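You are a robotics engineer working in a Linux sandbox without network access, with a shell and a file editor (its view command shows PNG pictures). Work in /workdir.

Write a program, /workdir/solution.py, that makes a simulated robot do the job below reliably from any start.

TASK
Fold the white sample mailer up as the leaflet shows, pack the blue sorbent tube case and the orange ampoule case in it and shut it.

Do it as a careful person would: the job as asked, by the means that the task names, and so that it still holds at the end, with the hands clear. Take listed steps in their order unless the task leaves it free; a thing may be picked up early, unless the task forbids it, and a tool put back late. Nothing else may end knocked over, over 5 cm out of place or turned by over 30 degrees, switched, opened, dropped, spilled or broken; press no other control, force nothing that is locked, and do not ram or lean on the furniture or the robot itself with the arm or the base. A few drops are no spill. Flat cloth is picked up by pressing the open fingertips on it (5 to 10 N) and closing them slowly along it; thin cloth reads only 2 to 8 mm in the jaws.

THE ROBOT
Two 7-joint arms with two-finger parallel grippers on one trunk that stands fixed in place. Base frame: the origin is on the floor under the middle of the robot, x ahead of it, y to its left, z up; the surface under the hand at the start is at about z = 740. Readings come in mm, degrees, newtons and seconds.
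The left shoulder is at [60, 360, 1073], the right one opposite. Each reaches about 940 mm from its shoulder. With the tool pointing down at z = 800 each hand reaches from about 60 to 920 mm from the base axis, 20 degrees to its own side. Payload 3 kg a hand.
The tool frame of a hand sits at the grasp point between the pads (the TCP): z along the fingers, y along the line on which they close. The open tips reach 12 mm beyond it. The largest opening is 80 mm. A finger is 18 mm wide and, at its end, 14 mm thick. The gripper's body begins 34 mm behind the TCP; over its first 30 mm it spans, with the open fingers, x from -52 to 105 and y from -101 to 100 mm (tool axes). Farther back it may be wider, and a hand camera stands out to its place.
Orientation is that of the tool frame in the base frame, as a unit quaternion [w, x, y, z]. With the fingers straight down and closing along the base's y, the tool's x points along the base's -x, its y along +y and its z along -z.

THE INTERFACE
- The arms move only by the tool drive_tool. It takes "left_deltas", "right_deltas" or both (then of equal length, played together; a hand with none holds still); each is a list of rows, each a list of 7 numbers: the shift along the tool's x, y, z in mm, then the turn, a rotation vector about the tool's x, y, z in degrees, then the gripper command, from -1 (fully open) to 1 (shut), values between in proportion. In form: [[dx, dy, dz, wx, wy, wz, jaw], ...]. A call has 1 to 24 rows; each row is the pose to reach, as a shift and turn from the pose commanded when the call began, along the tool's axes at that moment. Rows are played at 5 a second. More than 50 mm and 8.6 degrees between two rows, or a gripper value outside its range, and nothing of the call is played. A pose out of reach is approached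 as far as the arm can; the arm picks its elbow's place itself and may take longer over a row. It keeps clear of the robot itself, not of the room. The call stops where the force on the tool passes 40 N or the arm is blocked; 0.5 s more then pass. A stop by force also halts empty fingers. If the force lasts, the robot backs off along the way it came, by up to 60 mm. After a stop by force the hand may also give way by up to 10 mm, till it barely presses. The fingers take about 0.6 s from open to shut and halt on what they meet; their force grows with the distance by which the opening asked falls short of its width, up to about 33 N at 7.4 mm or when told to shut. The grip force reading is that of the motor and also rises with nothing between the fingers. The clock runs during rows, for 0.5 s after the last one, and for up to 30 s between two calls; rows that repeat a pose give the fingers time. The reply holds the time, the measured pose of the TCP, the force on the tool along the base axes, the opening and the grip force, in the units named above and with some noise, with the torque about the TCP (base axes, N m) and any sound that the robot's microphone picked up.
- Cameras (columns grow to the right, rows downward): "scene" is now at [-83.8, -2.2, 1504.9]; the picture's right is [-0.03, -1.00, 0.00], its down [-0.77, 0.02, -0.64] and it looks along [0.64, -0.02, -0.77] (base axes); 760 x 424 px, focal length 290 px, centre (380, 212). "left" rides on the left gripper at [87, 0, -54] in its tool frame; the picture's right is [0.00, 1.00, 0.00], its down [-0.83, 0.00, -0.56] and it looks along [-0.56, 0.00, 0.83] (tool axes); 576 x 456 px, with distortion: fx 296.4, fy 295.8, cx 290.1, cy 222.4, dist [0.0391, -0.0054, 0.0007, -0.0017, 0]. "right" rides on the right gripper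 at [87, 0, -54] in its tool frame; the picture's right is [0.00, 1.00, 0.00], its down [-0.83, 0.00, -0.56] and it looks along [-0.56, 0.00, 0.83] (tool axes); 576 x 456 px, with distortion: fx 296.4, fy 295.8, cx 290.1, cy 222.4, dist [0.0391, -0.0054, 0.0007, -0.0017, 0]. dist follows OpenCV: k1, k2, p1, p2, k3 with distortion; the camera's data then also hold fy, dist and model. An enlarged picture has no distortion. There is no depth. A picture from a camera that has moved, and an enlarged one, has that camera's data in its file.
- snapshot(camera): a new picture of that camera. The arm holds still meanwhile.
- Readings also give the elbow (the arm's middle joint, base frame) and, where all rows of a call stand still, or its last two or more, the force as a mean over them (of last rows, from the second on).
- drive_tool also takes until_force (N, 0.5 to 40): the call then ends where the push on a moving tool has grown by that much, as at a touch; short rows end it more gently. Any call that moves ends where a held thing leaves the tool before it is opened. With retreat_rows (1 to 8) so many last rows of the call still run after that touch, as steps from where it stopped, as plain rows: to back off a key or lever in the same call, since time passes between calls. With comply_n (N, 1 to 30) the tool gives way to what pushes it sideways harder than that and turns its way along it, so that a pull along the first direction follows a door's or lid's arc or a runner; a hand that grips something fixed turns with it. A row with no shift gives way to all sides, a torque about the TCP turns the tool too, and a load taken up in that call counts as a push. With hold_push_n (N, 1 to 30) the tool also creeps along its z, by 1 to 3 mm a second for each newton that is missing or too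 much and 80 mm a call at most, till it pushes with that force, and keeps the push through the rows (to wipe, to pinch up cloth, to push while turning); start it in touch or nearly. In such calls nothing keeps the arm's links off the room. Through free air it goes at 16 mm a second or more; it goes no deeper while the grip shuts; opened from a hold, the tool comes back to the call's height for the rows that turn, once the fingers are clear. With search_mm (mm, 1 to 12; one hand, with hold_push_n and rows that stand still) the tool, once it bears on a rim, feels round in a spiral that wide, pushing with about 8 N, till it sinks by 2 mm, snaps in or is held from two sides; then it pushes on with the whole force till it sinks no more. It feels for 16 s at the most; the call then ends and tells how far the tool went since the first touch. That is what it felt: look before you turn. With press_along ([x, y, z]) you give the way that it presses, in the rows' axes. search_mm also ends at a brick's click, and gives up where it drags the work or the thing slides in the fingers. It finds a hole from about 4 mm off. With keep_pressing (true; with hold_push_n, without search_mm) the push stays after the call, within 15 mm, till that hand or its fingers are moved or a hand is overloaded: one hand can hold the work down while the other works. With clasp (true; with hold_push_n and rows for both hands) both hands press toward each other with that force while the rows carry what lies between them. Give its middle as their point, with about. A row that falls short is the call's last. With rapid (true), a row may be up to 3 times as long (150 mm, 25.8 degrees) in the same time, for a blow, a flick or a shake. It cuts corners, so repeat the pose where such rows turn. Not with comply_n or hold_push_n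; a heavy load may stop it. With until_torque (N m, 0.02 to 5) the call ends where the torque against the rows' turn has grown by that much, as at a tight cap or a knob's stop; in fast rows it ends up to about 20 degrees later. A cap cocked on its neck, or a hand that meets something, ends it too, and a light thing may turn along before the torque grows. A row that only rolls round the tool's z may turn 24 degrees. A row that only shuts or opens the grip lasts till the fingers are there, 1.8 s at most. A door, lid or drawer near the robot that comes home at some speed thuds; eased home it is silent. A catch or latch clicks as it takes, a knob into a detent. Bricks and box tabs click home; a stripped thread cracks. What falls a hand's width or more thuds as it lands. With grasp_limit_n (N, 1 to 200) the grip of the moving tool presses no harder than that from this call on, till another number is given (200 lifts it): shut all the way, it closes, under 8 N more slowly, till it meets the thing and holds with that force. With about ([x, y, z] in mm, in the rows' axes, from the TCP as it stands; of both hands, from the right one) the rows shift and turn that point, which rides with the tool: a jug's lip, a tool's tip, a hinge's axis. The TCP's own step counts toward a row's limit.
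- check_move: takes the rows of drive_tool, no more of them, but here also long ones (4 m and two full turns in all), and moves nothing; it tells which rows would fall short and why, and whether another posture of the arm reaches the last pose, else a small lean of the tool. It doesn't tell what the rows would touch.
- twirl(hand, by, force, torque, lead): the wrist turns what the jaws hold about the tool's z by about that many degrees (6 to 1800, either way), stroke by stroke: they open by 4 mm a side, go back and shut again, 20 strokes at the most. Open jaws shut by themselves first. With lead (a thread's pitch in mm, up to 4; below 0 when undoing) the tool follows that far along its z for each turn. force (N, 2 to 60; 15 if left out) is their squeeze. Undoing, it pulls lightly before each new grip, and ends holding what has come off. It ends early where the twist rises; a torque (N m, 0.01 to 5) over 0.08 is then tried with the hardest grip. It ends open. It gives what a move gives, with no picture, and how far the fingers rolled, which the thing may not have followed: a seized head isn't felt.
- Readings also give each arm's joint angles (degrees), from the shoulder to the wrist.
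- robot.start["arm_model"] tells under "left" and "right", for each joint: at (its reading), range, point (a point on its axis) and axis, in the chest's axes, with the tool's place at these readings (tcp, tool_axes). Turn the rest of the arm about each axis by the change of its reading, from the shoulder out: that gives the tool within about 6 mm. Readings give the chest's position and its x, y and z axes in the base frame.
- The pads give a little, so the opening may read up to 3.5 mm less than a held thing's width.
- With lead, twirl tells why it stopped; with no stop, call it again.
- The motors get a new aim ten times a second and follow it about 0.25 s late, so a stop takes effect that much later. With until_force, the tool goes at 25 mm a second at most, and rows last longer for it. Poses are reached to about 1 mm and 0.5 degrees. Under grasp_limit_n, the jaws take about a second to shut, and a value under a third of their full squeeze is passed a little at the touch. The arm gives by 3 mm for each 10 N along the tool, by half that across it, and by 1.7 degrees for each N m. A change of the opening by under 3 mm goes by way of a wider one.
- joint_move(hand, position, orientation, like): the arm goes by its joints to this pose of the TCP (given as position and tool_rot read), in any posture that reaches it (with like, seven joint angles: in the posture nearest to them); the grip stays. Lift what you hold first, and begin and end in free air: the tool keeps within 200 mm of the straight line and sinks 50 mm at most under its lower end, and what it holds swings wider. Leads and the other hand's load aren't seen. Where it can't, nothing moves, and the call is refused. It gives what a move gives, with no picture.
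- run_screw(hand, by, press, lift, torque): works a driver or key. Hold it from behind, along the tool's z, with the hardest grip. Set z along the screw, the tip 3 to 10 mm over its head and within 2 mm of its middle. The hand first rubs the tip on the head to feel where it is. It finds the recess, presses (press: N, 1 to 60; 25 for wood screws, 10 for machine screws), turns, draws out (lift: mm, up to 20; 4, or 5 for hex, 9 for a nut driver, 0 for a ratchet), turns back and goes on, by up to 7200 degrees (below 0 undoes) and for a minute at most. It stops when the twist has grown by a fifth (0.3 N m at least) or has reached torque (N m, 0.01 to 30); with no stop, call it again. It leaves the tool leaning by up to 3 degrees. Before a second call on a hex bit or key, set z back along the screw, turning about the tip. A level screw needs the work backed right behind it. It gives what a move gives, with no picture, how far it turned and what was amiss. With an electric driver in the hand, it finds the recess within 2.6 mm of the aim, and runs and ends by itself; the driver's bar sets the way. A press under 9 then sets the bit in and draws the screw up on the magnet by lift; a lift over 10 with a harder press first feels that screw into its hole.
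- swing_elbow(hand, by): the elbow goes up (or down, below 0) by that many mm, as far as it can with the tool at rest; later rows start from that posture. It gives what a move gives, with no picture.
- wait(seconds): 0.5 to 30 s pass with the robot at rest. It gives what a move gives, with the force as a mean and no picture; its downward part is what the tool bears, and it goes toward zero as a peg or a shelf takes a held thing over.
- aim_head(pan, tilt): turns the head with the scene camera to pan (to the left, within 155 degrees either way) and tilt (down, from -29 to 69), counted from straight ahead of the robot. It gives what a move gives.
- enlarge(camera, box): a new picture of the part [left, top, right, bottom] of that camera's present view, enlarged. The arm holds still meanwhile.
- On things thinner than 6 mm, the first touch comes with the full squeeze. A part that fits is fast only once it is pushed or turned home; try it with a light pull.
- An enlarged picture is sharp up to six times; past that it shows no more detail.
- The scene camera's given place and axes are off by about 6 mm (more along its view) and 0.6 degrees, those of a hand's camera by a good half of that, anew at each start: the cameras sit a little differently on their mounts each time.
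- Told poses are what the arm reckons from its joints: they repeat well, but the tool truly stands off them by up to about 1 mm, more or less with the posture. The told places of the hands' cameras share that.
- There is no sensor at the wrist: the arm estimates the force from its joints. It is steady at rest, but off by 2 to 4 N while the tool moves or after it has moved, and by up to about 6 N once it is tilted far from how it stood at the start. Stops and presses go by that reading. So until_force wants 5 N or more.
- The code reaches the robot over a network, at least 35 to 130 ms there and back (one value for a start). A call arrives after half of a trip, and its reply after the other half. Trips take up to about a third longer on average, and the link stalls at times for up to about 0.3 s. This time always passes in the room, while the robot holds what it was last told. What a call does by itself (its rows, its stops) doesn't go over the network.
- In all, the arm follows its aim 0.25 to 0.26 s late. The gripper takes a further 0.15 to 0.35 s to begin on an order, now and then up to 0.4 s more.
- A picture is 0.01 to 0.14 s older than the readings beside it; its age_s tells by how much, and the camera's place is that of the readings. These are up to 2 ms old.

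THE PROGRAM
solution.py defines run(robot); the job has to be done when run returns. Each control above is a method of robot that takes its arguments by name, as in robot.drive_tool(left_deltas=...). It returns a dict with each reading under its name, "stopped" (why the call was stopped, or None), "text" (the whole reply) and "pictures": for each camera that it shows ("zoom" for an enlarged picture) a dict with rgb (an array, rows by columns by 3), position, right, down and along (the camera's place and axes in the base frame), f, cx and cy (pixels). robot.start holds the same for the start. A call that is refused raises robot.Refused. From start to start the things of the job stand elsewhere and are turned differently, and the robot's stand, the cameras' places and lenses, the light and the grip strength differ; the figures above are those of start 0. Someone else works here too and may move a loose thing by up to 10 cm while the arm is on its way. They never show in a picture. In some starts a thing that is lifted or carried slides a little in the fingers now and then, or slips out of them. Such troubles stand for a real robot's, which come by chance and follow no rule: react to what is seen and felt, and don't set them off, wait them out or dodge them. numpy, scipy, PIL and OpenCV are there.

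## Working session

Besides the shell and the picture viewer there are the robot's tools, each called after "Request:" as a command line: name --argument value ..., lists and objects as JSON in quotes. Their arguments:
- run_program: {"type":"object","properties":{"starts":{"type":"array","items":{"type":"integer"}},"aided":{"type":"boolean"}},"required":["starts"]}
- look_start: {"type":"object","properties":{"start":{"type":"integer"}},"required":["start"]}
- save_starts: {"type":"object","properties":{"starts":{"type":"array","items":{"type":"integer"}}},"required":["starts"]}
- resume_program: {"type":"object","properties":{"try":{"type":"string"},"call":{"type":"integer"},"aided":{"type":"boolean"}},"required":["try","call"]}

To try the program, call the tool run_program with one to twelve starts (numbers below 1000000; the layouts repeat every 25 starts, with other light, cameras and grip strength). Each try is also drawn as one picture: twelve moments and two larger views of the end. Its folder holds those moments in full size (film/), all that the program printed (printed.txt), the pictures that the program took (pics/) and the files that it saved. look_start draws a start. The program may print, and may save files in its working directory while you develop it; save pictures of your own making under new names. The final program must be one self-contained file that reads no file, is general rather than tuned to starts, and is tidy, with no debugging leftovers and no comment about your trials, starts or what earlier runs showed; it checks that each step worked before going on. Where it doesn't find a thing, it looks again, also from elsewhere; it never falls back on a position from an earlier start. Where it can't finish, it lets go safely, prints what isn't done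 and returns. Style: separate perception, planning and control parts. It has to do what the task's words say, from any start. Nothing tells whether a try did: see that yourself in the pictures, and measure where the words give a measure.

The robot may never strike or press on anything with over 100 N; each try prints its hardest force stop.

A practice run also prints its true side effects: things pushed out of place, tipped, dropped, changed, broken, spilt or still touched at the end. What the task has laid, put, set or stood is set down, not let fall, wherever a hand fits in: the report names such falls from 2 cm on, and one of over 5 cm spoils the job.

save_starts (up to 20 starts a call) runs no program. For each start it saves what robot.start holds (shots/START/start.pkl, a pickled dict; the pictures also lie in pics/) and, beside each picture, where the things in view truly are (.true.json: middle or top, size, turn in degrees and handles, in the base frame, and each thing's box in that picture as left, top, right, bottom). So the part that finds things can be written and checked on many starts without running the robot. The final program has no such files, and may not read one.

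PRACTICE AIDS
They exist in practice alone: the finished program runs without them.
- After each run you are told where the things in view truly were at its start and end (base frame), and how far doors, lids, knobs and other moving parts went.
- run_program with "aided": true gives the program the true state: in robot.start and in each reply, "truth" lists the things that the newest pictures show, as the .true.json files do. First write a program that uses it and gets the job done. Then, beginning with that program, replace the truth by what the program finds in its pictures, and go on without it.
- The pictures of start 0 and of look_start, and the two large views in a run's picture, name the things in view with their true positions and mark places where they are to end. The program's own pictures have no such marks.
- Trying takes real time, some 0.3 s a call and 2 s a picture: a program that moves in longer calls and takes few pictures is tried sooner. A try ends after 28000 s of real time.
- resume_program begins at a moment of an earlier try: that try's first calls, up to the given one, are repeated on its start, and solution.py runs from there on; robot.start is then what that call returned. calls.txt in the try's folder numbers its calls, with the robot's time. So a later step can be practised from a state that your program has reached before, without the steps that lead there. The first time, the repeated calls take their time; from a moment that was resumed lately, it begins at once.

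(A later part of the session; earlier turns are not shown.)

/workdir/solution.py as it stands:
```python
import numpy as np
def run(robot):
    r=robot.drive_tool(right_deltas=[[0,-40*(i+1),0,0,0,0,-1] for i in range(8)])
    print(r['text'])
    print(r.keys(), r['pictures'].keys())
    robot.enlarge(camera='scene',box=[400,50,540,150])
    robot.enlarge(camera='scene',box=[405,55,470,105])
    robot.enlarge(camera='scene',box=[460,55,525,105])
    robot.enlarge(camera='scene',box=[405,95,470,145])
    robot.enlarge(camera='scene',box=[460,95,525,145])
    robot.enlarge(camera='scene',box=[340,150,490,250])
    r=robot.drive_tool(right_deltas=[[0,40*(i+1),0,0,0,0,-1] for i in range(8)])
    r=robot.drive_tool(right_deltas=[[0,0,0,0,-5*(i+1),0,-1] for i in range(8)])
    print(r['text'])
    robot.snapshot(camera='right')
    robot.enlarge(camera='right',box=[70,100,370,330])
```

Request:
run_program --starts '[0]'

```text
start 0: the program ran to its end; ended at 7 s after 11 calls; force stops 0; side effects: none; picture: runs/003_start0/film.png
truly, at the start (base frame, mm): white sample mailer middle [546.0, -134.0, 741.0], turned -93.0 degrees; blue sorbent tube case middle [584.0, 268.0, 752.0], turned 52.0 degrees; white sample mailer inside top [550.0, -134.0, 743.0], turned -93.0 degrees; orange ampoule case middle [650.0, 215.0, 752.0], turned 52.0 degrees; grey post tray middle [617.0, 242.0, 744.0], turned 52.0 degrees; white sample mailer right back ear middle [621.0, -252.0, 741.0], turned to 0.0 degrees (shut 90.0, open 0.0); white sample mailer right outer wall middle [538.0, -257.0, 741.0], turned to -0.0 degrees (shut 90.0, open 0.0); white sample mailer right wall top middle [536.0, -290.0, 741.0], turned to 0.0 degrees (shut 90.0, open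 0.0); white sample mailer right lid wing middle [705.0, -247.0, 741.0], turned to 0.0 degrees (shut 90.0, open 0.0); white sample mailer right inner wall middle [534.0, -322.0, 741.0], turned to 0.0 degrees (shut 90.0, open 0.0); white sample mailer back wall middle [629.0, -139.0, 741.0], turned to -0.0 degrees (shut 90.0, open 0.0); white sample mailer left inner wall middle [557.0, 54.0, 741.0], turned to 0.0 degrees (shut 90.0, open 0.0); white sample mailer right front ear middle [457.0, -242.0, 741.0], turned to -0.0 degrees (shut 90.0, open 0.0); white sample mailer lid middle [711.0, -144.0, 741.0], turned to -0.0 degrees (shut 90.0, open 0.0); white sample mailer left wall top middle [555.0, 22.0, 741.0], turned to 0.0 degrees (shut 90.0, open 0.0); white sample mailer front wall middle [462.0, -129.0, 741.0], turned to 0.0 degrees (shut 90.0, open 0.0)
truly, at the end (base frame, mm): white sample mailer middle [546.0, -134.0, 741.0], turned -93.0 degrees; blue sorbent tube case middle [584.0, 268.0, 752.0], turned 52.0 degrees; white sample mailer inside top [550.0, -134.0, 743.0], turned -93.0 degrees; orange ampoule case middle [650.0, 215.0, 752.0], turned 52.0 degrees; grey post tray middle [617.0, 242.0, 744.0], turned 52.0 degrees; white sample mailer right back ear middle [621.0, -252.0, 741.0], turned to 0.0 degrees (shut 90.0, open 0.0); white sample mailer right outer wall middle [538.0, -257.0, 741.0], turned to -0.0 degrees (shut 90.0, open 0.0); white sample mailer right wall top middle [536.0, -290.0, 741.0], turned to 0.0 degrees (shut 90.0, open 0.0); white sample mailer right lid wing middle [705.0, -247.0, 741.0], turned to 0.0 degrees (shut 90.0, open 0.0); white sample mailer right inner wall middle [534.0, -322.0, 741.0], turned to 0.0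 degrees (shut 90.0, open 0.0); white sample mailer back wall middle [629.0, -139.0, 741.0], turned to -0.0 degrees (shut 90.0, open 0.0); white sample mailer left inner wall middle [557.0, 54.0, 741.0], turned to 0.0 degrees (shut 90.0, open 0.0); white sample mailer right front ear middle [457.0, -242.0, 741.0], turned to -0.0 degrees (shut 90.0, open 0.0); white sample mailer lid middle [711.0, -144.0, 741.0], turned to -0.0 degrees (shut 90.0, open 0.0); white sample mailer left wall top middle [555.0, 22.0, 741.0], turned to 0.0 degrees (shut 90.0, open 0.0); white sample mailer front wall middle [462.0, -129.0, 741.0], turned to 0.0 degrees (shut 90.0, open 0.0)
truly, parts that move: white sample mailer right back ear turns from 90 (shut) to 0 (open) degrees: 0 at the start, 0 to 0 on the way, 0 at the end; white sample mailer right outer wall turns from 90 (shut) to 0 (open) degrees: -0 at the start, -0 to -0 on the way, -0 at the end; white sample mailer right wall top turns from 90 (shut) to 0 (open) degrees: 0 at the start, 0 to 0 on the way, 0 at the end; white sample mailer right lid wing turns from 90 (shut) to 0 (open) degrees: 0 at the start, 0 to 0 on the way, 0 at the end; white sample mailer right inner wall turns from 90 (shut) to 0 (open) degrees: 0 at the start, 0 to 0 on the way, 0 at the end; white sample mailer back wall turns from 90 (shut) to 0 (open) degrees: -0 at the start, -0 to -0 on the way, -0 at the end; white sample mailer left inner wall turns from 90 (shut) to 0 (open) degrees: 0 at the start, 0 to 0 on the way, 0 at the end; white sample mailer right front ear turns from 90 (shut) to 0 (open) degrees: -0 at the start, -0 to -0 on the way, -0 at the end
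t: 2.2
left_position: [515.3, 269.9, 989.4]
left_tool_rot: [0.0, 0.0, 1.0, 0.0]
left_force: [-0.3, -0.2, 0.8]
left_ft_torque: [-0.07, -0.02, 0.1]
left_finger_gap: 80.0
left_grip_force: 0.2
left_joint angles: [6.3, -7.9, 5.0, 140.7, 0.9, 47.1, 10.6]
left_elbow: [97.0, 349.1, 1396.8]
right_position: [601.8, -563.0, 1049.6]
right_tool_rot: [-0.002, -0.001, 1.0, 0.002]
right_force: [0.3, 1.1, -1.3]
right_ft_torque: [-0.35, 0.07, 0.08]
right_finger_gap: 80.0
right_grip_force: 0.0
right_joint angles: [-10.0, 6.6, -10.9, 113.5, 1.6, 60.2, -21.8]
right_elbow: [172.0, -396.0, 1376.9]
right joints allow a turn about the tool's z of: [140.0, -190.0]
chest position: [0.0, 0.3, 1072.9]
chest axes: [[1.0, -0.0001, 0.0], [0.0001, 1.0, -0.0003], [0.0, 0.0003, 1.0]]
head pan, tilt: [-1.5, 50.5]
dict_keys(['stopped', 'text', 't', 'left_position', 'left_tool_rot', 'left_force', 'left_ft_torque', 'left_finger_gap', 'left_grip_force', 'left_joint angles', 'left_elbow', 'right_position', 'right_tool_rot', 'right_force', 'right_ft_torque', 'right_finger_gap', 'right_grip_force', 'right_joint angles', 'right_elbow', "right joints allow a turn about the tool's z of", 'chest position', 'chest axes', 'head pan, tilt', 'pictures']) dict_keys([])
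t: 7.2
left_position: [515.3, 269.8, 989.5]
left_tool_rot: [0.0, 0.0, 1.0, 0.0]
left_force: [1.0, 0.2, 0.6]
left_ft_torque: [-0.18, 0.08, 0.03]
left_finger_gap: 80.0
left_grip_force: 0.1
left_joint angles: [6.3, -7.9, 4.9, 140.7, 0.9, 47.1, 10.5]
left_elbow: [97.0, 349.1, 1396.8]
right_position: [601.2, -243.1, 1049.8]
right_tool_rot: [0.34, 0.002, 0.94, 0.0]
right_force: [0.2, 1.1, 0.2]
right_ft_torque: [-0.07, 0.15, -0.2]
right_finger_gap: 80.0
right_grip_force: 0.0
right_joint angles: [-5.3, -6.7, 12.7, 143.3, -44.4, 5.2, 51.0]
right_elbow: [104.0, -346.1, 1396.1]
right joints allow a turn about the tool's z of: [160.0, -270.0]
chest position: [0.0, -0.0, 1072.9]
chest axes: [[1.0, 0.0, 0.0], [0.0, 1.0, 0.0], [0.0, 0.0, 1.0]]
head pan, tilt: [-1.5, 50.5]
```

```bash
cd /workdir; ls -R runs | head -60; cat runs/003_start0/calls.txt
```

```text
runs:
003_start0

runs/003_start0:
calls.txt
film
film.png
pics
printed.txt
solution.py

runs/003_start0/film:
00_0s.png
01_0s.png
02_0s.png
03_7s.png
04_7s.png
05_7s.png
06_7s.png
07_7s.png
08_7s.png
09_7s.png
10_7s.png
11_7s.png

runs/003_start0/pics:
000_left.json
000_left.png
000_right.json
000_right.png
000_scene.json
000_scene.png
002_zoom.json
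002_zoom.png
003_zoom.json
003_zoom.png
004_zoom.json
004_zoom.png
005_zoom.json
005_zoom.png
006_zoom.json
006_zoom.png
007_zoom.json
007_zoom.png
011_right.json
011_right.png
012_zoom.json
012_zoom.png
1 2.2 s drive_tool
2 2.3 s enlarge
3 2.4 s enlarge
4 2.5 s enlarge
5 2.6 s enlarge
6 2.7 s enlarge
7 2.8 s enlarge
8 5.0 s drive_tool
9 7.2 s drive_tool
10 7.3 s snapshot
11 7.4 s enlarge
```

View /workdir/runs/003_start0/film.png

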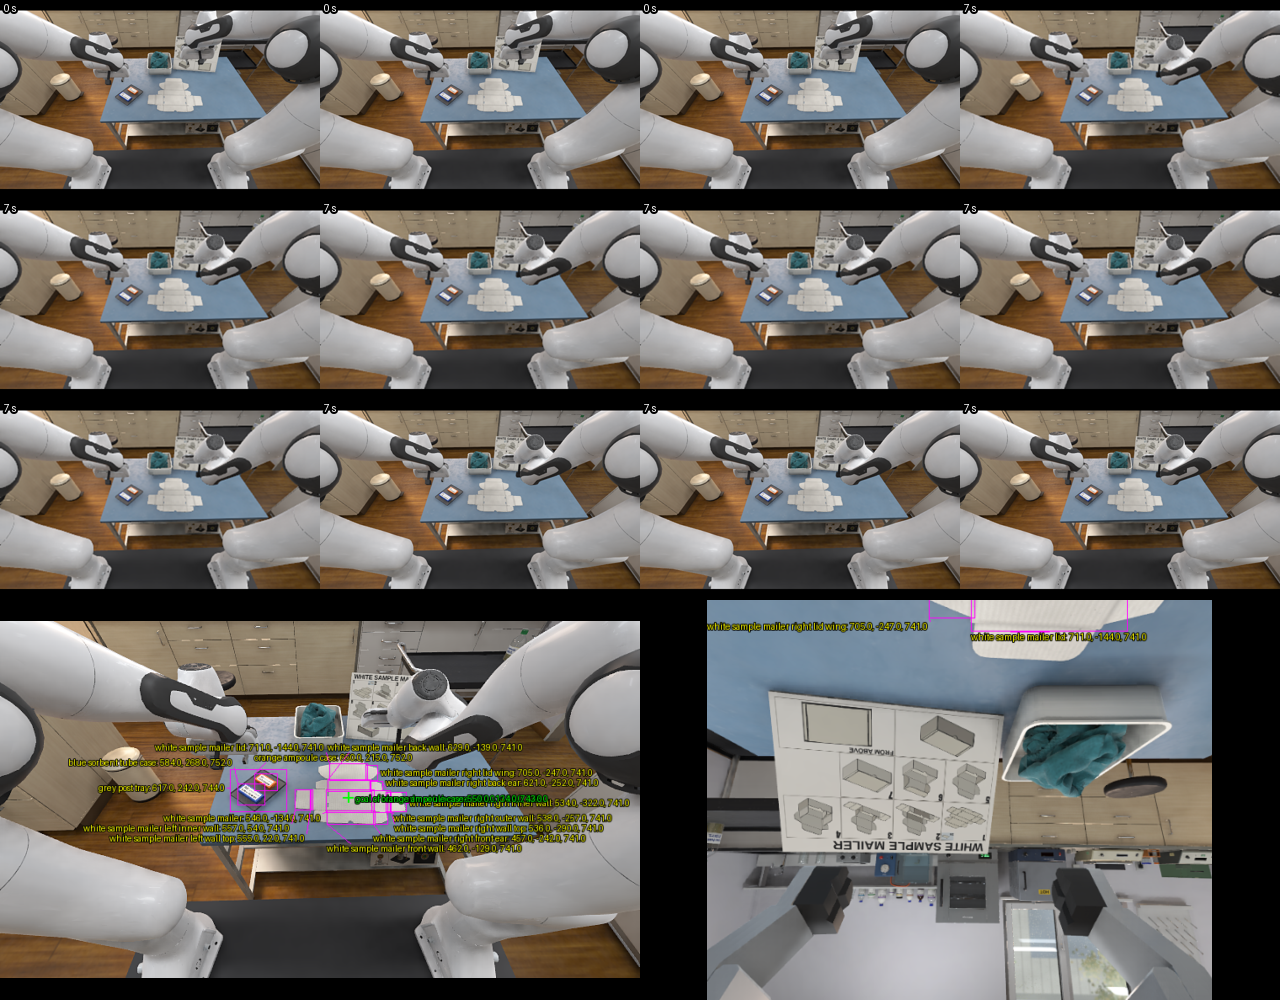

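```bash
cd /workdir; python3 -c "
from PIL import Image
a=Image.open('runs/003_start0/pics/012_zoom.png'); print(a.size)
a.rotate(180).resize((a.width*2,a.height*2),Image.LANCZOS).save('v.png')
"; cat runs/003_start0/pics/012_zoom.json runs/003_start0/pics/007_zoom.json
```

```text
(576, 454)
{"position": [500.7, -242.7, 1034.1], "right": [0.005, 1.0, 0.0004], "down": [0.2759, -0.0017, 0.9612], "along": [0.9612, -0.0047, -0.2759], "f": 578.8, "cx": 420.1, "cy": 241.6, "age_s": 0.046}{"position": [-83.8, -2.1, 1504.9], "right": [-0.0267, -0.9996, 0.0], "down": [-0.7714, 0.0206, -0.6361], "along": [0.6358, -0.017, -0.7716], "f": 1229.0, "cx": 231.6, "cy": 262.9, "age_s": 0.042}
```

View /workdir/v.png

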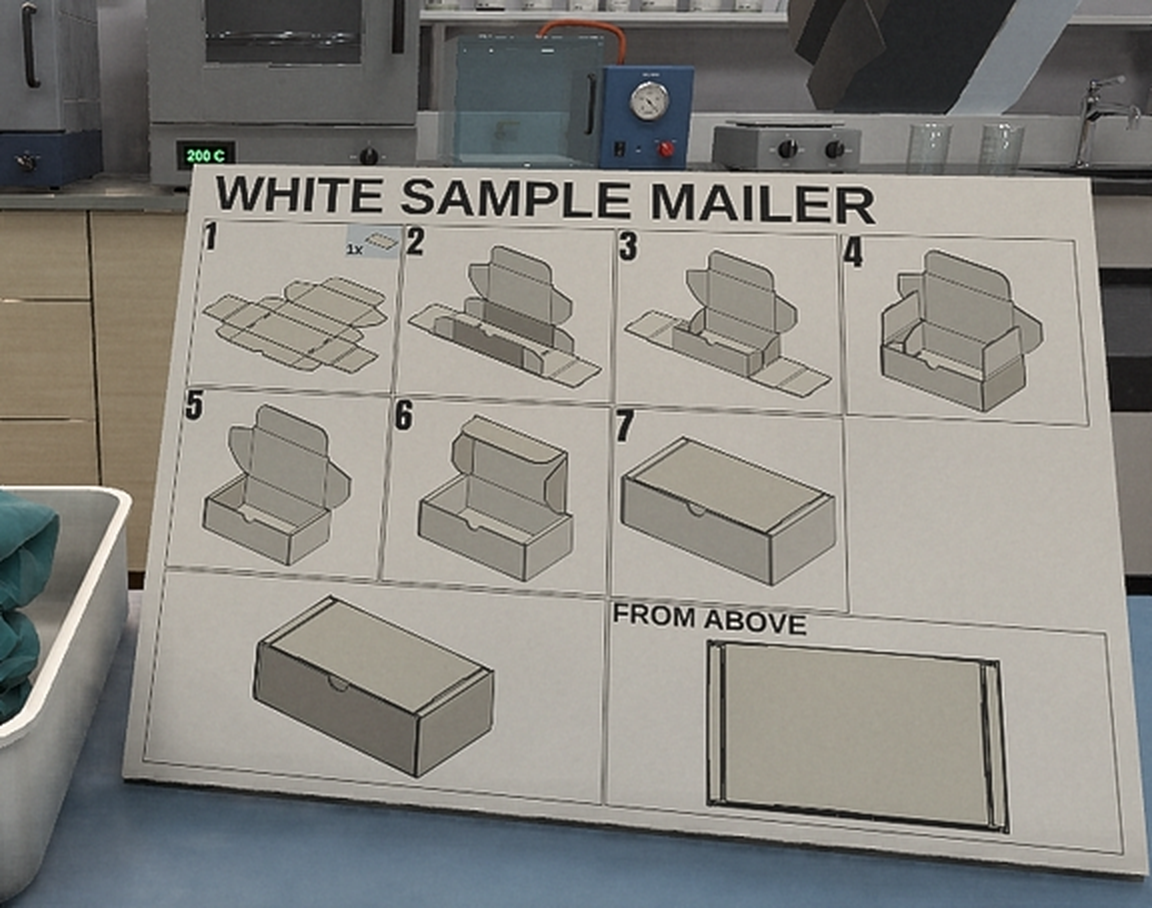

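View /workdir/runs/003_start0/pics/007_zoom.png

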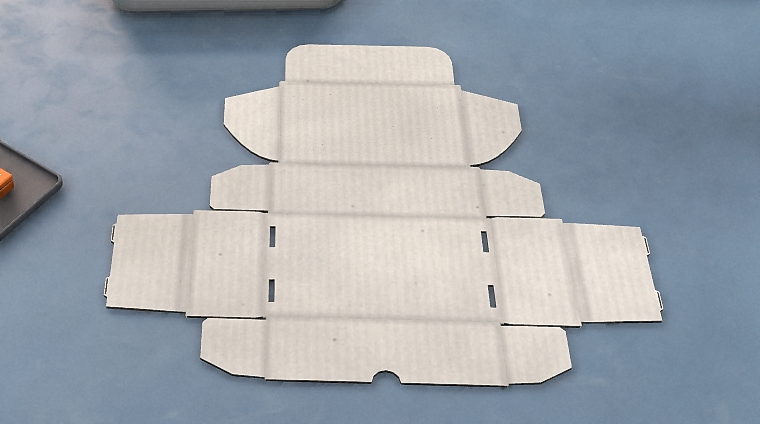

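```bash
cd /workdir; pip list 2>/dev/null | head -50; mkdir -p dev; cat > dev/lib.py <<'E'
import numpy as np, cv2
from scipy.spatial.transform import Rotation as Rot
np.set_printoptions(precision=1,suppress=True,linewidth=200)
def A(*a): return np.array(a,float)
def unit(v): v=np.asarray(v,float); return v/np.linalg.norm(v)
def q2R(q): return Rot.from_quat([q[1],q[2],q[3],q[0]]).as_matrix()
def R2q(R):
    q=Rot.from_matrix(R).as_quat(); return [float(q[3]),float(q[0]),float(q[1]),float(q[2])]
def rot(axis,deg): return Rot.from_rotvec(unit(axis)*np.radians(deg)).as_matrix()
X,Y,Z=np.eye(3)
DOWN=np.diag([-1.,1,-1])
def frame(z,y):
    z=unit(z); y=np.asarray(y,float); y=unit(y-z*(y@z)); return np.c_[np.cross(y,z),y,z]
class Bot:
    def __init__(s,robot):
        s.r=robot; s.last=robot.start; s.n=0
        s.p={h:np.array(s.last[h+'_position'],float) for h in('left','right')}
        s.R={h:q2R(s.last[h+'_tool_rot']) for h in('left','right')}
        s.jaw={h:1-s.last[h+'_finger_gap']/40 for h in('left','right')}
        s.jaw={h:float(np.clip(j if j<0.9 else 1,-1,1)) for h,j in s.jaw.items()}
    def pos(s,h): return np.array(s.last[h+'_position'],float)
    def force(s,h): return np.array(s.last[h+'_force'],float)
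    def sync(s,h):
        s.p[h]=s.pos(h); s.R[h]=q2R(s.last[h+'_tool_rot'])
    def play(s,paths,**kw):
        n=max(len(v) for v in paths.values())
        paths={h:list(v)+[v[-1]]*(n-len(v)) for h,v in paths.items()}
        for i in range(0,n,24):
            args={}
            for h,v in paths.items():
                args[h+'_deltas']=[[*map(float,s.R[h].T@(p-s.p[h])),*map(float,Rot.from_matrix(s.R[h].T@R).as_rotvec(degrees=True)),float(j)] for p,R,j in v[i:i+24]]
            s.last=s.r.drive_tool(**args,**kw); s.n+=1
            for h,v in paths.items():
                p,R,j=v[i:i+24][-1]; s.p[h]=np.array(p); s.R[h]=R; s.jaw[h]=j
                if s.last['stopped'] or 'hold_push_n' in kw or 'comply_n' in kw: s.sync(h)
            if s.last['stopped']:
                print('STOP',s.last['stopped']); break
        return s.last
    def line(s,h,p=None,R=None,jaw=None,step=40,ang=8,start=None):
        p0,R0,j0=start or (s.p[h],s.R[h],s.jaw[h])
        p=p0 if p is None else np.asarray(p,float); R=R0 if R is None else R; jaw=j0 if jaw is None else jaw
        rv=Rot.from_matrix(R0.T@R).as_rotvec()
        n=int(max(1,np.ceil(np.linalg.norm(p-p0)/step),np.ceil(np.degrees(np.linalg.norm(rv))/ang)))
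        return [(p0+(p-p0)*k/n,R0@Rot.from_rotvec(rv*k/n).as_matrix(),jaw) for k in range(1,n+1)]
    def go(s,h,p=None,R=None,jaw=None,step=40,ang=8,**kw):
        return s.play({h:s.line(h,p,R,jaw,step,ang)},**kw)
    def snap(s,cam='scene',box=None):
        r=s.r.enlarge(camera=cam,box=[int(x) for x in box]) if box is not None else s.r.snapshot(camera=cam); s.n+=1
        s.truth={t['name'].replace('white sample mailer ',''):t for t in (r.get('truth') or [])} if not isinstance(r.get('truth'),dict) else r['truth']
        s.reply=r
        return list(r['pictures'].values())[0]
E
cat > dev/e1.py <<'E'
def run(robot):
    b=Bot(robot)
    print(type(robot.start.get('truth')), str(robot.start.get('truth'))[:300])
    # camera straight down over the blank
    Rv=rot(Y,34)@DOWN
    b.go('right',[520,-134,960],Rv)
    b.snap('right')
    for box in ([100,60,300,230],[280,60,480,230],[100,210,300,380],[280,210,480,380]): b.snap('right',box)
    b.go('right',[530,-280,820],Rv)
    b.snap('right')
    b.snap('right',[150,110,430,330])
    print(b.reply['text'][-1500:])
    b.go('right',[560,-200,1000],DOWN)
    # look at the left gripper
    b.go('left',[560,100,950],DOWN,0.5)
    Rs=frame([0,1,-0.6],[-1,0,0])
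    b.go('right',[560,-60,950],Rs)
    print(b.last['text'])
    b.snap('right')
    b.snap('right',[190,140,390,300])
    b.go('left',None,rot(Z,-90)@DOWN,1)
    b.snap('right')
    b.snap('right',[190,140,390,300])
    b.snap('left')
E
cat dev/lib.py dev/e1.py > solution.py
```

```text
(no output)
```

Request:
run_program --starts '[0]' --aided true

```text
start 0: the program ran to its end; ended at 16 s after 18 calls; force stops 0; side effects: none; picture: runs/004_start0/film.png
truly, at the start (base frame, mm): white sample mailer middle [546.0, -134.0, 741.0], turned -93.0 degrees; blue sorbent tube case middle [584.0, 268.0, 752.0], turned 52.0 degrees; white sample mailer inside top [550.0, -134.0, 743.0], turned -93.0 degrees; orange ampoule case middle [650.0, 215.0, 752.0], turned 52.0 degrees; grey post tray middle [617.0, 242.0, 744.0], turned 52.0 degrees; white sample mailer right back ear middle [621.0, -252.0, 741.0], turned to 0.0 degrees (shut 90.0, open 0.0); white sample mailer right outer wall middle [538.0, -257.0, 741.0], turned to -0.0 degrees (shut 90.0, open 0.0); white sample mailer right wall top middle [536.0, -290.0, 741.0], turned to 0.0 degrees (shut 90.0, open 0.0); white sample mailer right lid wing middle [705.0, -247.0, 741.0], turned to 0.0 degrees (shut 90.0, open 0.0); white sample mailer right inner wall middle [534.0, -322.0, 741.0], turned to 0.0 degrees (shut 90.0, open 0.0); white sample mailer back wall middle [629.0, -139.0, 741.0], turned to -0.0 degrees (shut 90.0, open 0.0); white sample mailer left inner wall middle [557.0, 54.0, 741.0], turned to 0.0 degrees (shut 90.0, open 0.0); white sample mailer right front ear middle [457.0, -242.0, 741.0], turned to -0.0 degrees (shut 90.0, open 0.0); white sample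 mailer lid middle [711.0, -144.0, 741.0], turned to -0.0 degrees (shut 90.0, open 0.0); white sample mailer left wall top middle [555.0, 22.0, 741.0], turned to 0.0 degrees (shut 90.0, open 0.0); white sample mailer front wall middle [462.0, -129.0, 741.0], turned to 0.0 degrees (shut 90.0, open 0.0)
truly, at the end (base frame, mm): white sample mailer middle [546.0, -134.0, 741.0], turned -93.0 degrees; blue sorbent tube case middle [584.0, 268.0, 752.0], turned 52.0 degrees; white sample mailer inside top [550.0, -134.0, 743.0], turned -93.0 degrees; orange ampoule case middle [650.0, 215.0, 752.0], turned 52.0 degrees; white sample mailer left inner wall middle [557.0, 54.0, 741.0], turned to 0.0 degrees (shut 90.0, open 0.0); white sample mailer left outer wall middle [553.0, -11.0, 741.0], turned to -0.0 degrees (shut 90.0, open 0.0); white sample mailer left wall top middle [555.0, 22.0, 741.0], turned to 0.0 degrees (shut 90.0, open 0.0); white sample mailer left back ear middle [634.0, -26.0, 741.0], turned to 0.0 degrees (shut 90.0, open 0.0); white sample mailer left front ear middle [470.0, -16.0, 741.0], turned to -0.0 degrees (shut 90.0, open 0.0); white sample mailer back wall middle [629.0, -139.0, 741.0], turned to -0.0 degrees (shut 90.0, open 0.0); white sample mailer front wall middle [462.0, -129.0, 741.0], turned to 0.0 degrees (shut 90.0, open 0.0); grey post tray middle [617.0, 242.0, 744.0], turned 52.0 degrees; white sample mailer left lid wing middle [717.0, -41.0, 741.0], turned to 0.0 degrees (shut 90.0, open 0.0); white sample mailer lid middle [711.0, -144.0, 741.0], turned to -0.0 degrees (shut 90.0, open 0.0); white sample mailer right outer wall middle [538.0, -257.0, 741.0], turned to -0.0 degrees (shut 90.0, open 0.0); white sample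 mailer right back ear middle [621.0, -252.0, 741.0], turned to 0.0 degrees (shut 90.0, open 0.0)
truly, parts that move: white sample mailer right back ear turns from 90 (shut) to 0 (open) degrees: 0 at the start, 0 to 0 on the way, 0 at the end; white sample mailer right outer wall turns from 90 (shut) to 0 (open) degrees: -0 at the start, -0 to -0 on the way, -0 at the end; white sample mailer right wall top turns from 90 (shut) to 0 (open) degrees: 0 at the start, 0 to 0 on the way, 0 at the end; white sample mailer right lid wing turns from 90 (shut) to 0 (open) degrees: 0 at the start, 0 to 0 on the way, 0 at the end; white sample mailer right inner wall turns from 90 (shut) to 0 (open) degrees: 0 at the start, 0 to 0 on the way, 0 at the end; white sample mailer back wall turns from 90 (shut) to 0 (open) degrees: -0 at the start, -0 to -0 on the way, -0 at the end; white sample mailer left inner wall turns from 90 (shut) to 0 (open) degrees: 0 at the start, 0 to 0 on the way, 0 at the end; white sample mailer right front ear turns from 90 (shut) to 0 (open) degrees: -0 at the start, -0 to -0 on the way, -0 at the end
<class 'list'> [{'name': 'white sample mailer', 'centre': [546.0, -134.0, 741.0], 'size': [186.0, 108.0, 3.0], 'yaw': -93.0, 'tilt': 0, 'foot_top_z': [740.0, 743.0]}, {'name': 'blue sorbent tube case', 'centre': [584.0, 268.0, 752.0], 'size': [112.0, 46.0, 16.0], 'yaw': 52.0, 'tilt': 0, 'foot_top_z': [744.0, 760.0
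2.07 times; it has an f, cx and cy of its own
t: 11.6
left_position: [559.8, 100.5, 950.4]
left_tool_rot: [0.001, -0.001, 1.0, -0.001]
left_force: [-0.6, 0.6, 0.1]
left_ft_torque: [-0.07, 0.04, 0.01]
left_finger_gap: 19.6
left_grip_force: 0.0
left_joint angles: [14.8, 11.6, 12.8, 123.1, -3.5, 45.6, 29.9]
left_elbow: [193.0, 306.0, 1366.1]
right_position: [559.7, -59.9, 950.2]
right_tool_rot: [-0.347, 0.616, -0.615, -0.35]
right_force: [1.4, -1.4, -3.0]
right_ft_torque: [0.45, 0.02, 0.25]
right_finger_gap: 80.0
right_grip_force: 0.1
right_joint angles: [7.5, 15.0, 12.5, 126.9, 80.9, 52.2, -133.4]
right_elbow: [216.0, -321.8, 1358.0]
right joints allow a turn about the tool's z of: [250.0, -70.0]
chest position: [-0.2, -0.0, 1072.9]
chest axes: [[1.0, 0.0, 0.0002], [0.0, 1.0, 0.0], [-0.0002, 0.0, 1.0]]
head pan, tilt: [-1.5, 50.5]
```

```bash
cd /workdir; cat > mont.py <<'E'
import sys,glob
from PIL import Image, ImageDraw
# usage: mont.py cols width files...
cols=int(sys.argv[1]); w=int(sys.argv[2]); fs=sys.argv[3:]
ims=[Image.open(f).convert('RGB') for f in fs]
ims=[i.resize((w,int(i.height*w/i.width)),Image.LANCZOS) for i in ims]
h=max(i.height for i in ims)
M=Image.new('RGB',(cols*w,h*((len(ims)+cols-1)//cols)))
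for k,(i,f) in enumerate(zip(ims,fs)):
    ImageDraw.Draw(i).text((3,3),f.split('/')[-1][:-4],fill=(255,255,0))
    M.paste(i,((k%cols)*w,(k//cols)*h))
M.save('/workdir/v.png')
E
ls runs/004_start0/pics/*.png; python3 mont.py 3 576 $(ls runs/004_start0/pics/*.png | tail -n +4)
```

```text
runs/004_start0/pics/000_left.png
runs/004_start0/pics/000_right.png
runs/004_start0/pics/000_scene.png
runs/004_start0/pics/002_right.png
runs/004_start0/pics/003_zoom.png
runs/004_start0/pics/004_zoom.png
runs/004_start0/pics/005_zoom.png
runs/004_start0/pics/006_zoom.png
runs/004_start0/pics/008_right.png
runs/004_start0/pics/009_zoom.png
runs/004_start0/pics/015_right.png
runs/004_start0/pics/016_zoom.png
runs/004_start0/pics/018_right.png
runs/004_start0/pics/019_zoom.png
runs/004_start0/pics/020_left.png
```

View /workdir/v.png

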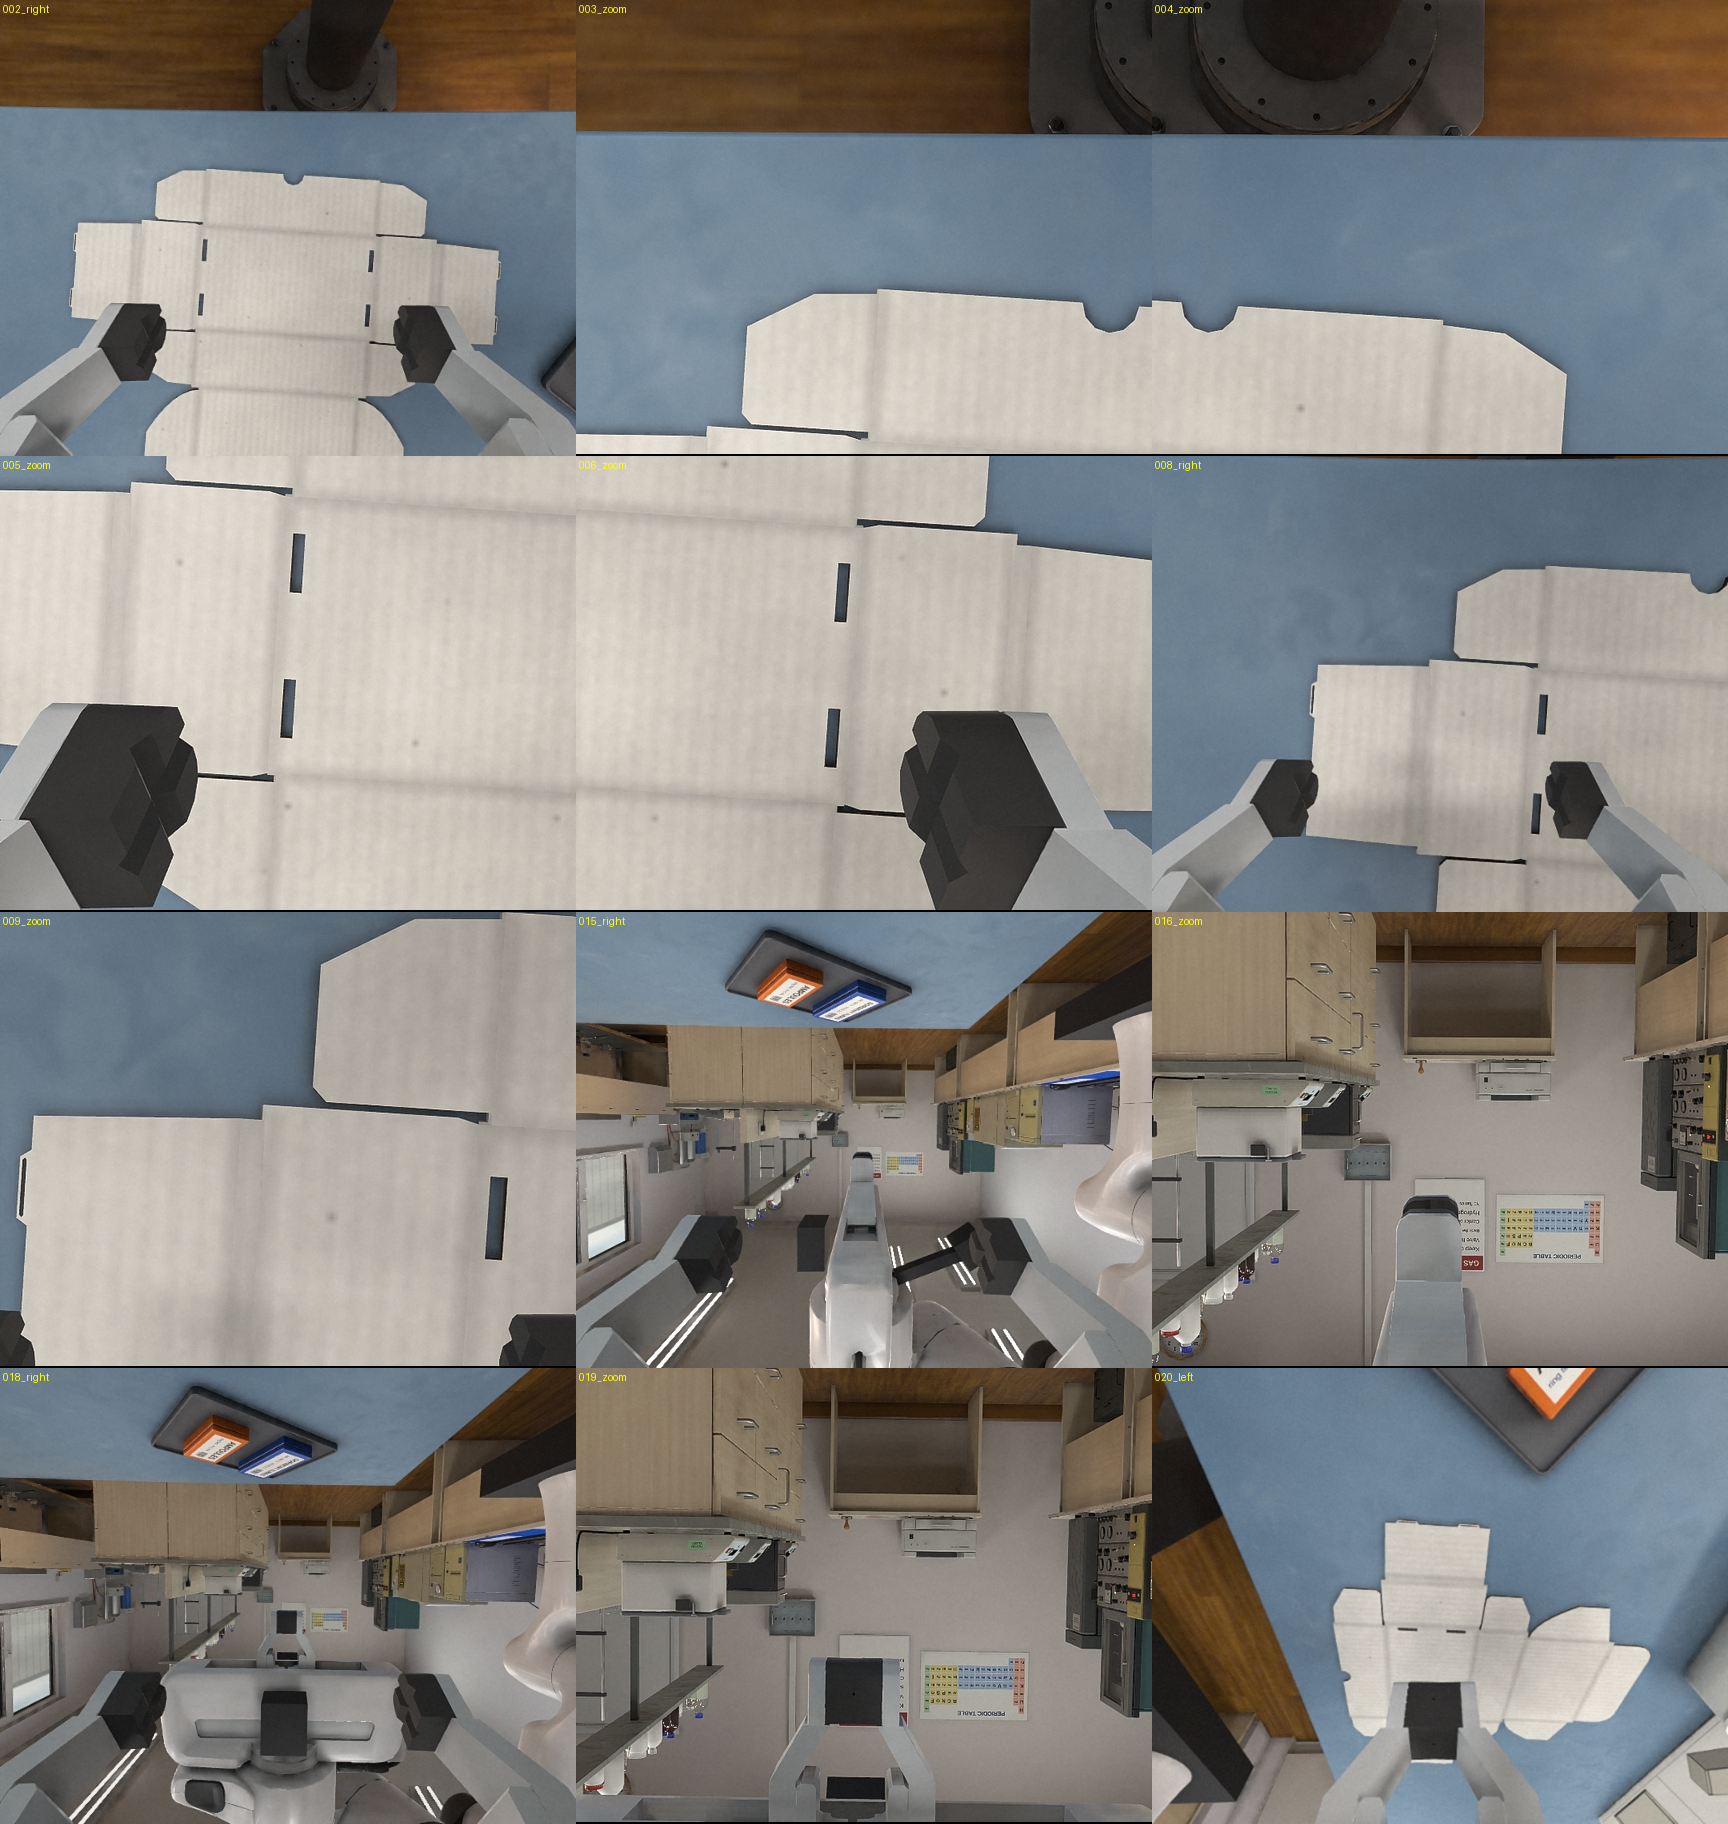

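```bash
cd /workdir; cat > vis.py <<'E'
import json,numpy as np,cv2
from PIL import Image
def load(f):
    f=f.replace('.png','')
    c=json.load(open(f+'.json')); c={k:(np.array(v) if isinstance(v,list) else v) for k,v in c.items()}
    c['rgb']=np.array(Image.open(f+'.png').convert('RGB')); return c
def project(c,P):
    d=np.asarray(P,float)-c['position']; z=d@c['along']; x=d@c['right']/z; y=d@c['down']/z
    if c.get('dist') is not None:
        k1,k2,p1,p2,k3=c['dist']; r2=x*x+y*y; g=1+k1*r2+k2*r2*r2+k3*r2**3
        x,y=x*g+2*p1*x*y+p2*(r2+2*x*x),y*g+p1*(r2+2*y*y)+2*p2*x*y
    return np.stack([c['f']*x+c['cx'],c.get('fy',c['f'])*y+c['cy']],-1)
def rect(c,cen,yaw,ur,vr,s,z=742.7):
    u,v=np.meshgrid(np.arange(ur[0],ur[1],1/s),np.arange(vr[1],vr[0],-1/s)); a=np.radians(yaw)
    P=np.stack([cen[0]+u*np.cos(a)-v*np.sin(a),cen[1]+u*np.sin(a)+v*np.cos(a),u*0+z],-1)
    q=project(c,P).astype(np.float32)
    return cv2.remap(c['rgb'],q[...,0],q[...,1],cv2.INTER_CUBIC)
def grid(im,ur,vr,s,d=10):
    im=im.copy(); o=im.copy()
    for u in range(int(np.ceil(ur[0]/d))*d,ur[1],d):
        x=int((u-ur[0])*s); cv2.line(o,(x,0),(x,im.shape[0]),(255,0,0) if u%50==0 else (0,160,0),1)
        if u%20==0: cv2.putText(im,str(u),(x+1,10),0,0.35,(255,255,0)); cv2.putText(o,str(u),(x+1,10),0,0.35,(255,255,0))
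    for v in range(int(np.ceil(vr[0]/d))*d,vr[1],d):
        y=int((vr[1]-v)*s); cv2.line(o,(0,y),(im.shape[1],y),(255,0,0) if v%50==0 else (0,160,0),1)
        if v%20==0: cv2.putText(im,str(v),(0,y-1),0,0.35,(255,255,0)); cv2.putText(o,str(v),(0,y-1),0,0.35,(255,255,0))
    return cv2.addWeighted(im,0.7,o,0.3,0)
E
python3 -c "
from vis import *
c=load('runs/003_start0/pics/007_zoom'); 
a=grid(rect(c,(546,-134),-93.4,(-230,230),(-125,285),3),(-230,230),(-125,285),3)
Image.fromarray(a).save('v.png')
c=load('runs/004_start0/pics/009_zoom'); 
a=grid(rect(c,(546,-134),-93.4,(60,230),(-125,60),6),(60,230),(-125,60),6)
Image.fromarray(a).save('v2.png')
"
```

```text
(no output)
```

View /workdir/v.png

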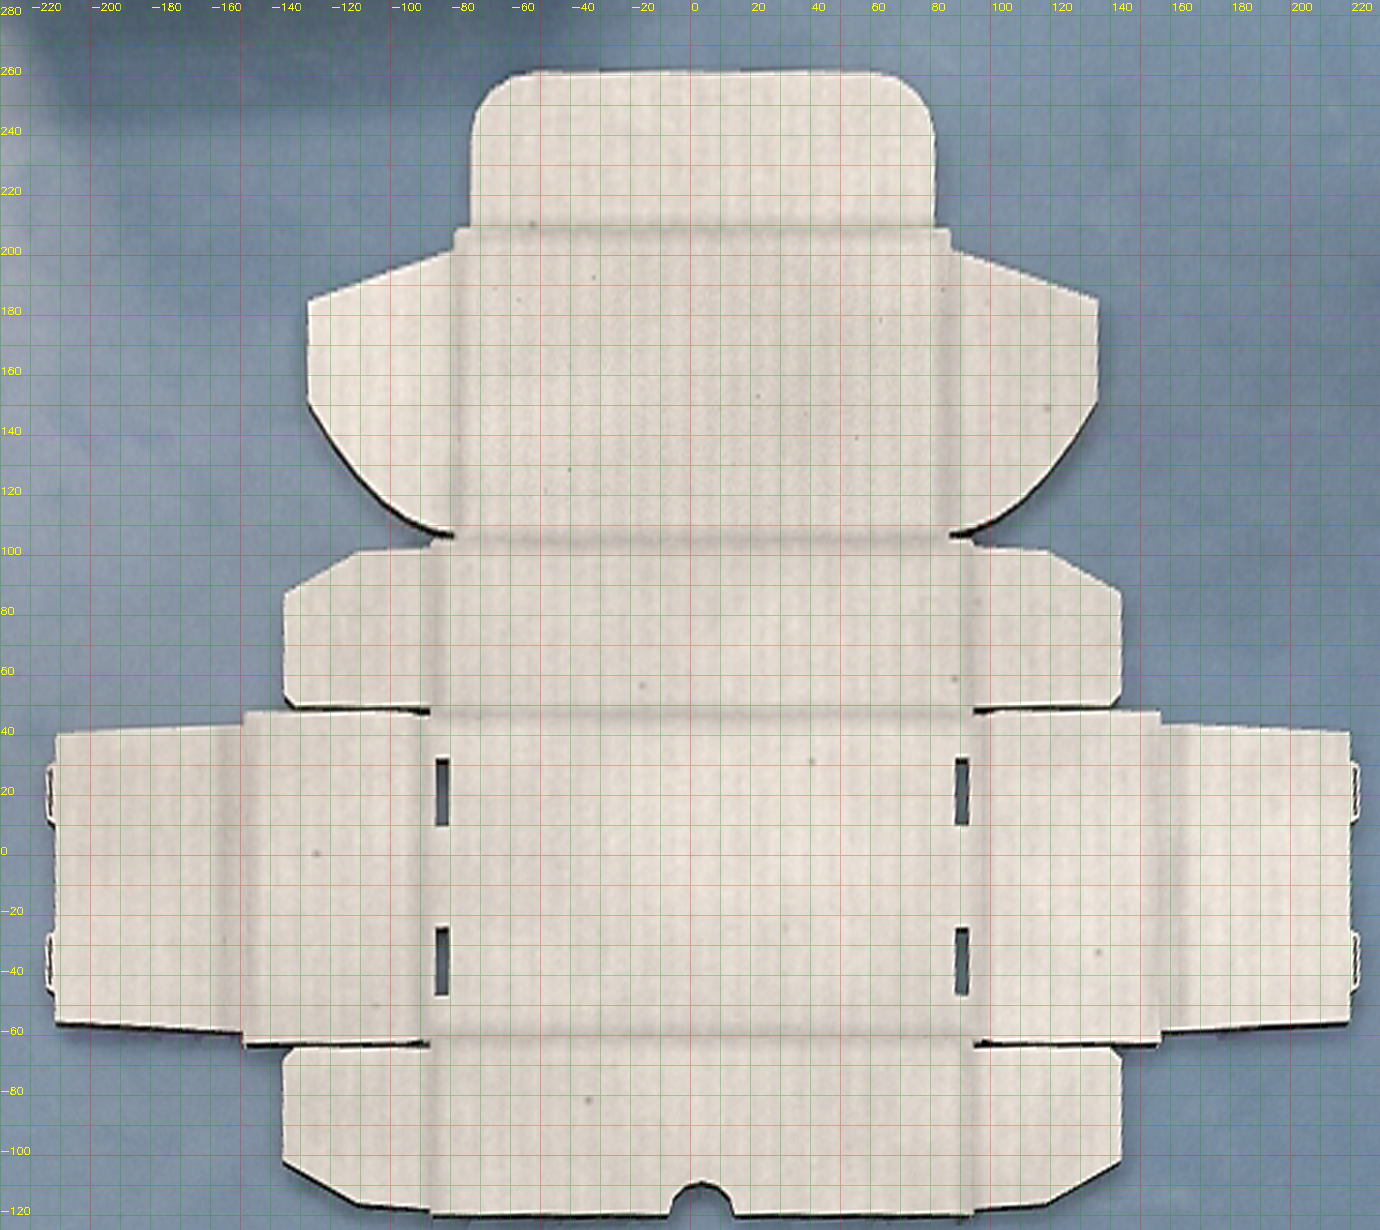

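View /workdir/v2.png

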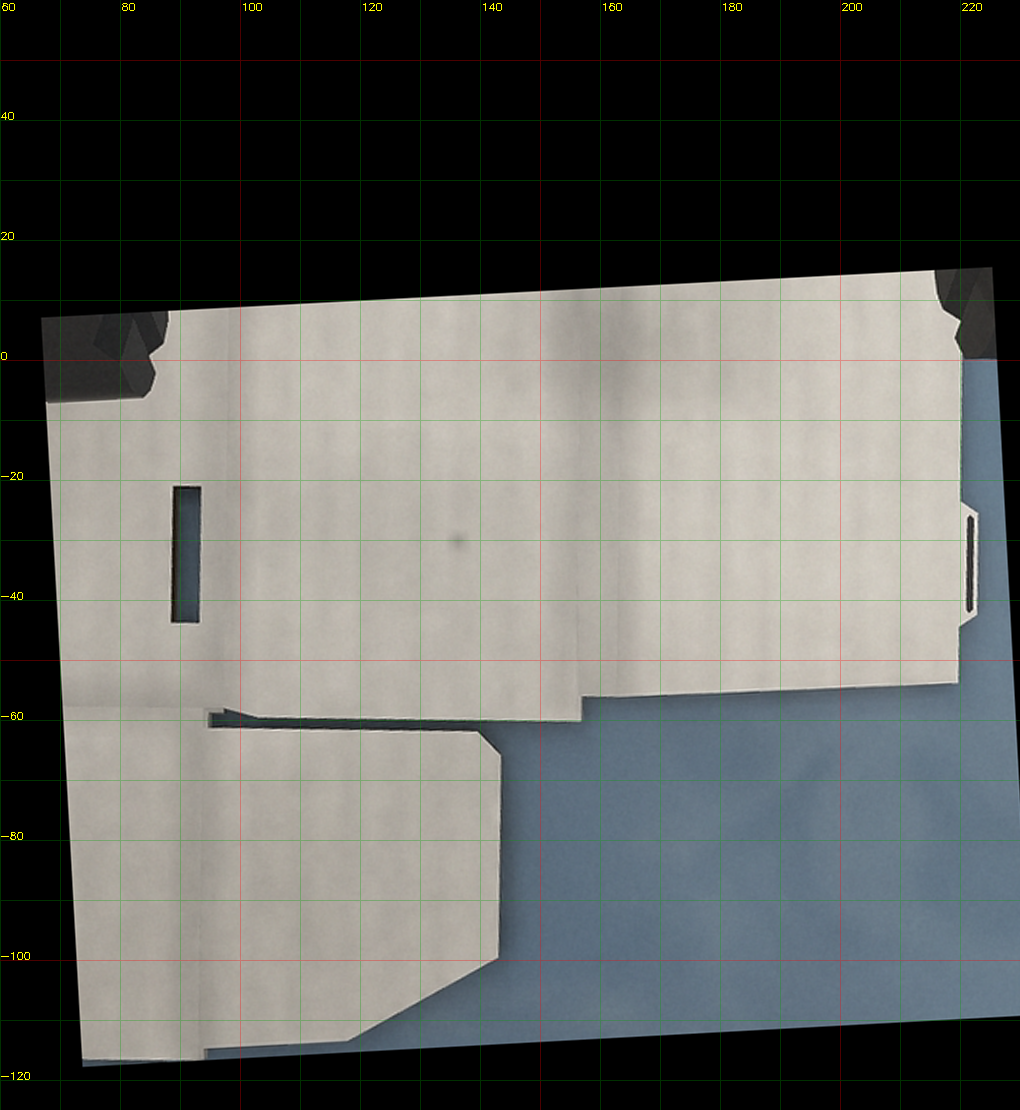

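```bash
cd /workdir; cat > dev/e1.py <<'E'
def cam_pose(pos,along,right):
    # tool pose that puts the hand camera at pos
    along=unit(along); right=unit(right); down=np.cross(along,right)
    C=np.c_[right,down,along]; Ct=np.c_[A(0,1,0),A(-0.827,0,-0.5623),A(-0.5623,0,0.827)]
    R=C@np.linalg.inv(Ct); R=Rot.from_matrix(R).as_matrix()
    return np.asarray(pos,float)-R@A(87,0,-54),R
def run(robot):
    b=Bot(robot)
    b.go('left',[560,150,950],DOWN,-0.2)
    p,R=cam_pose([560,-200,960],[0,1,0],[1,0,0])
    b.go('right',[560,-200,1000],DOWN)
    b.go('right',None,rot(Z,-90)@DOWN)
    b.go('right',p,R)
    print(b.last['text'])
    for R in (DOWN,rot(Z,-90)@DOWN):
        b.go('left',None,R)
        print(b.last['left_position'],b.last['left_tool_rot'],b.last['left_finger_gap'])
        b.snap('right')
        b.snap('right',[160,60,420,265])
        b.snap('right',[240,175,340,255])
E
cat dev/lib.py dev/e1.py > solution.py
```

```text
(no output)
```

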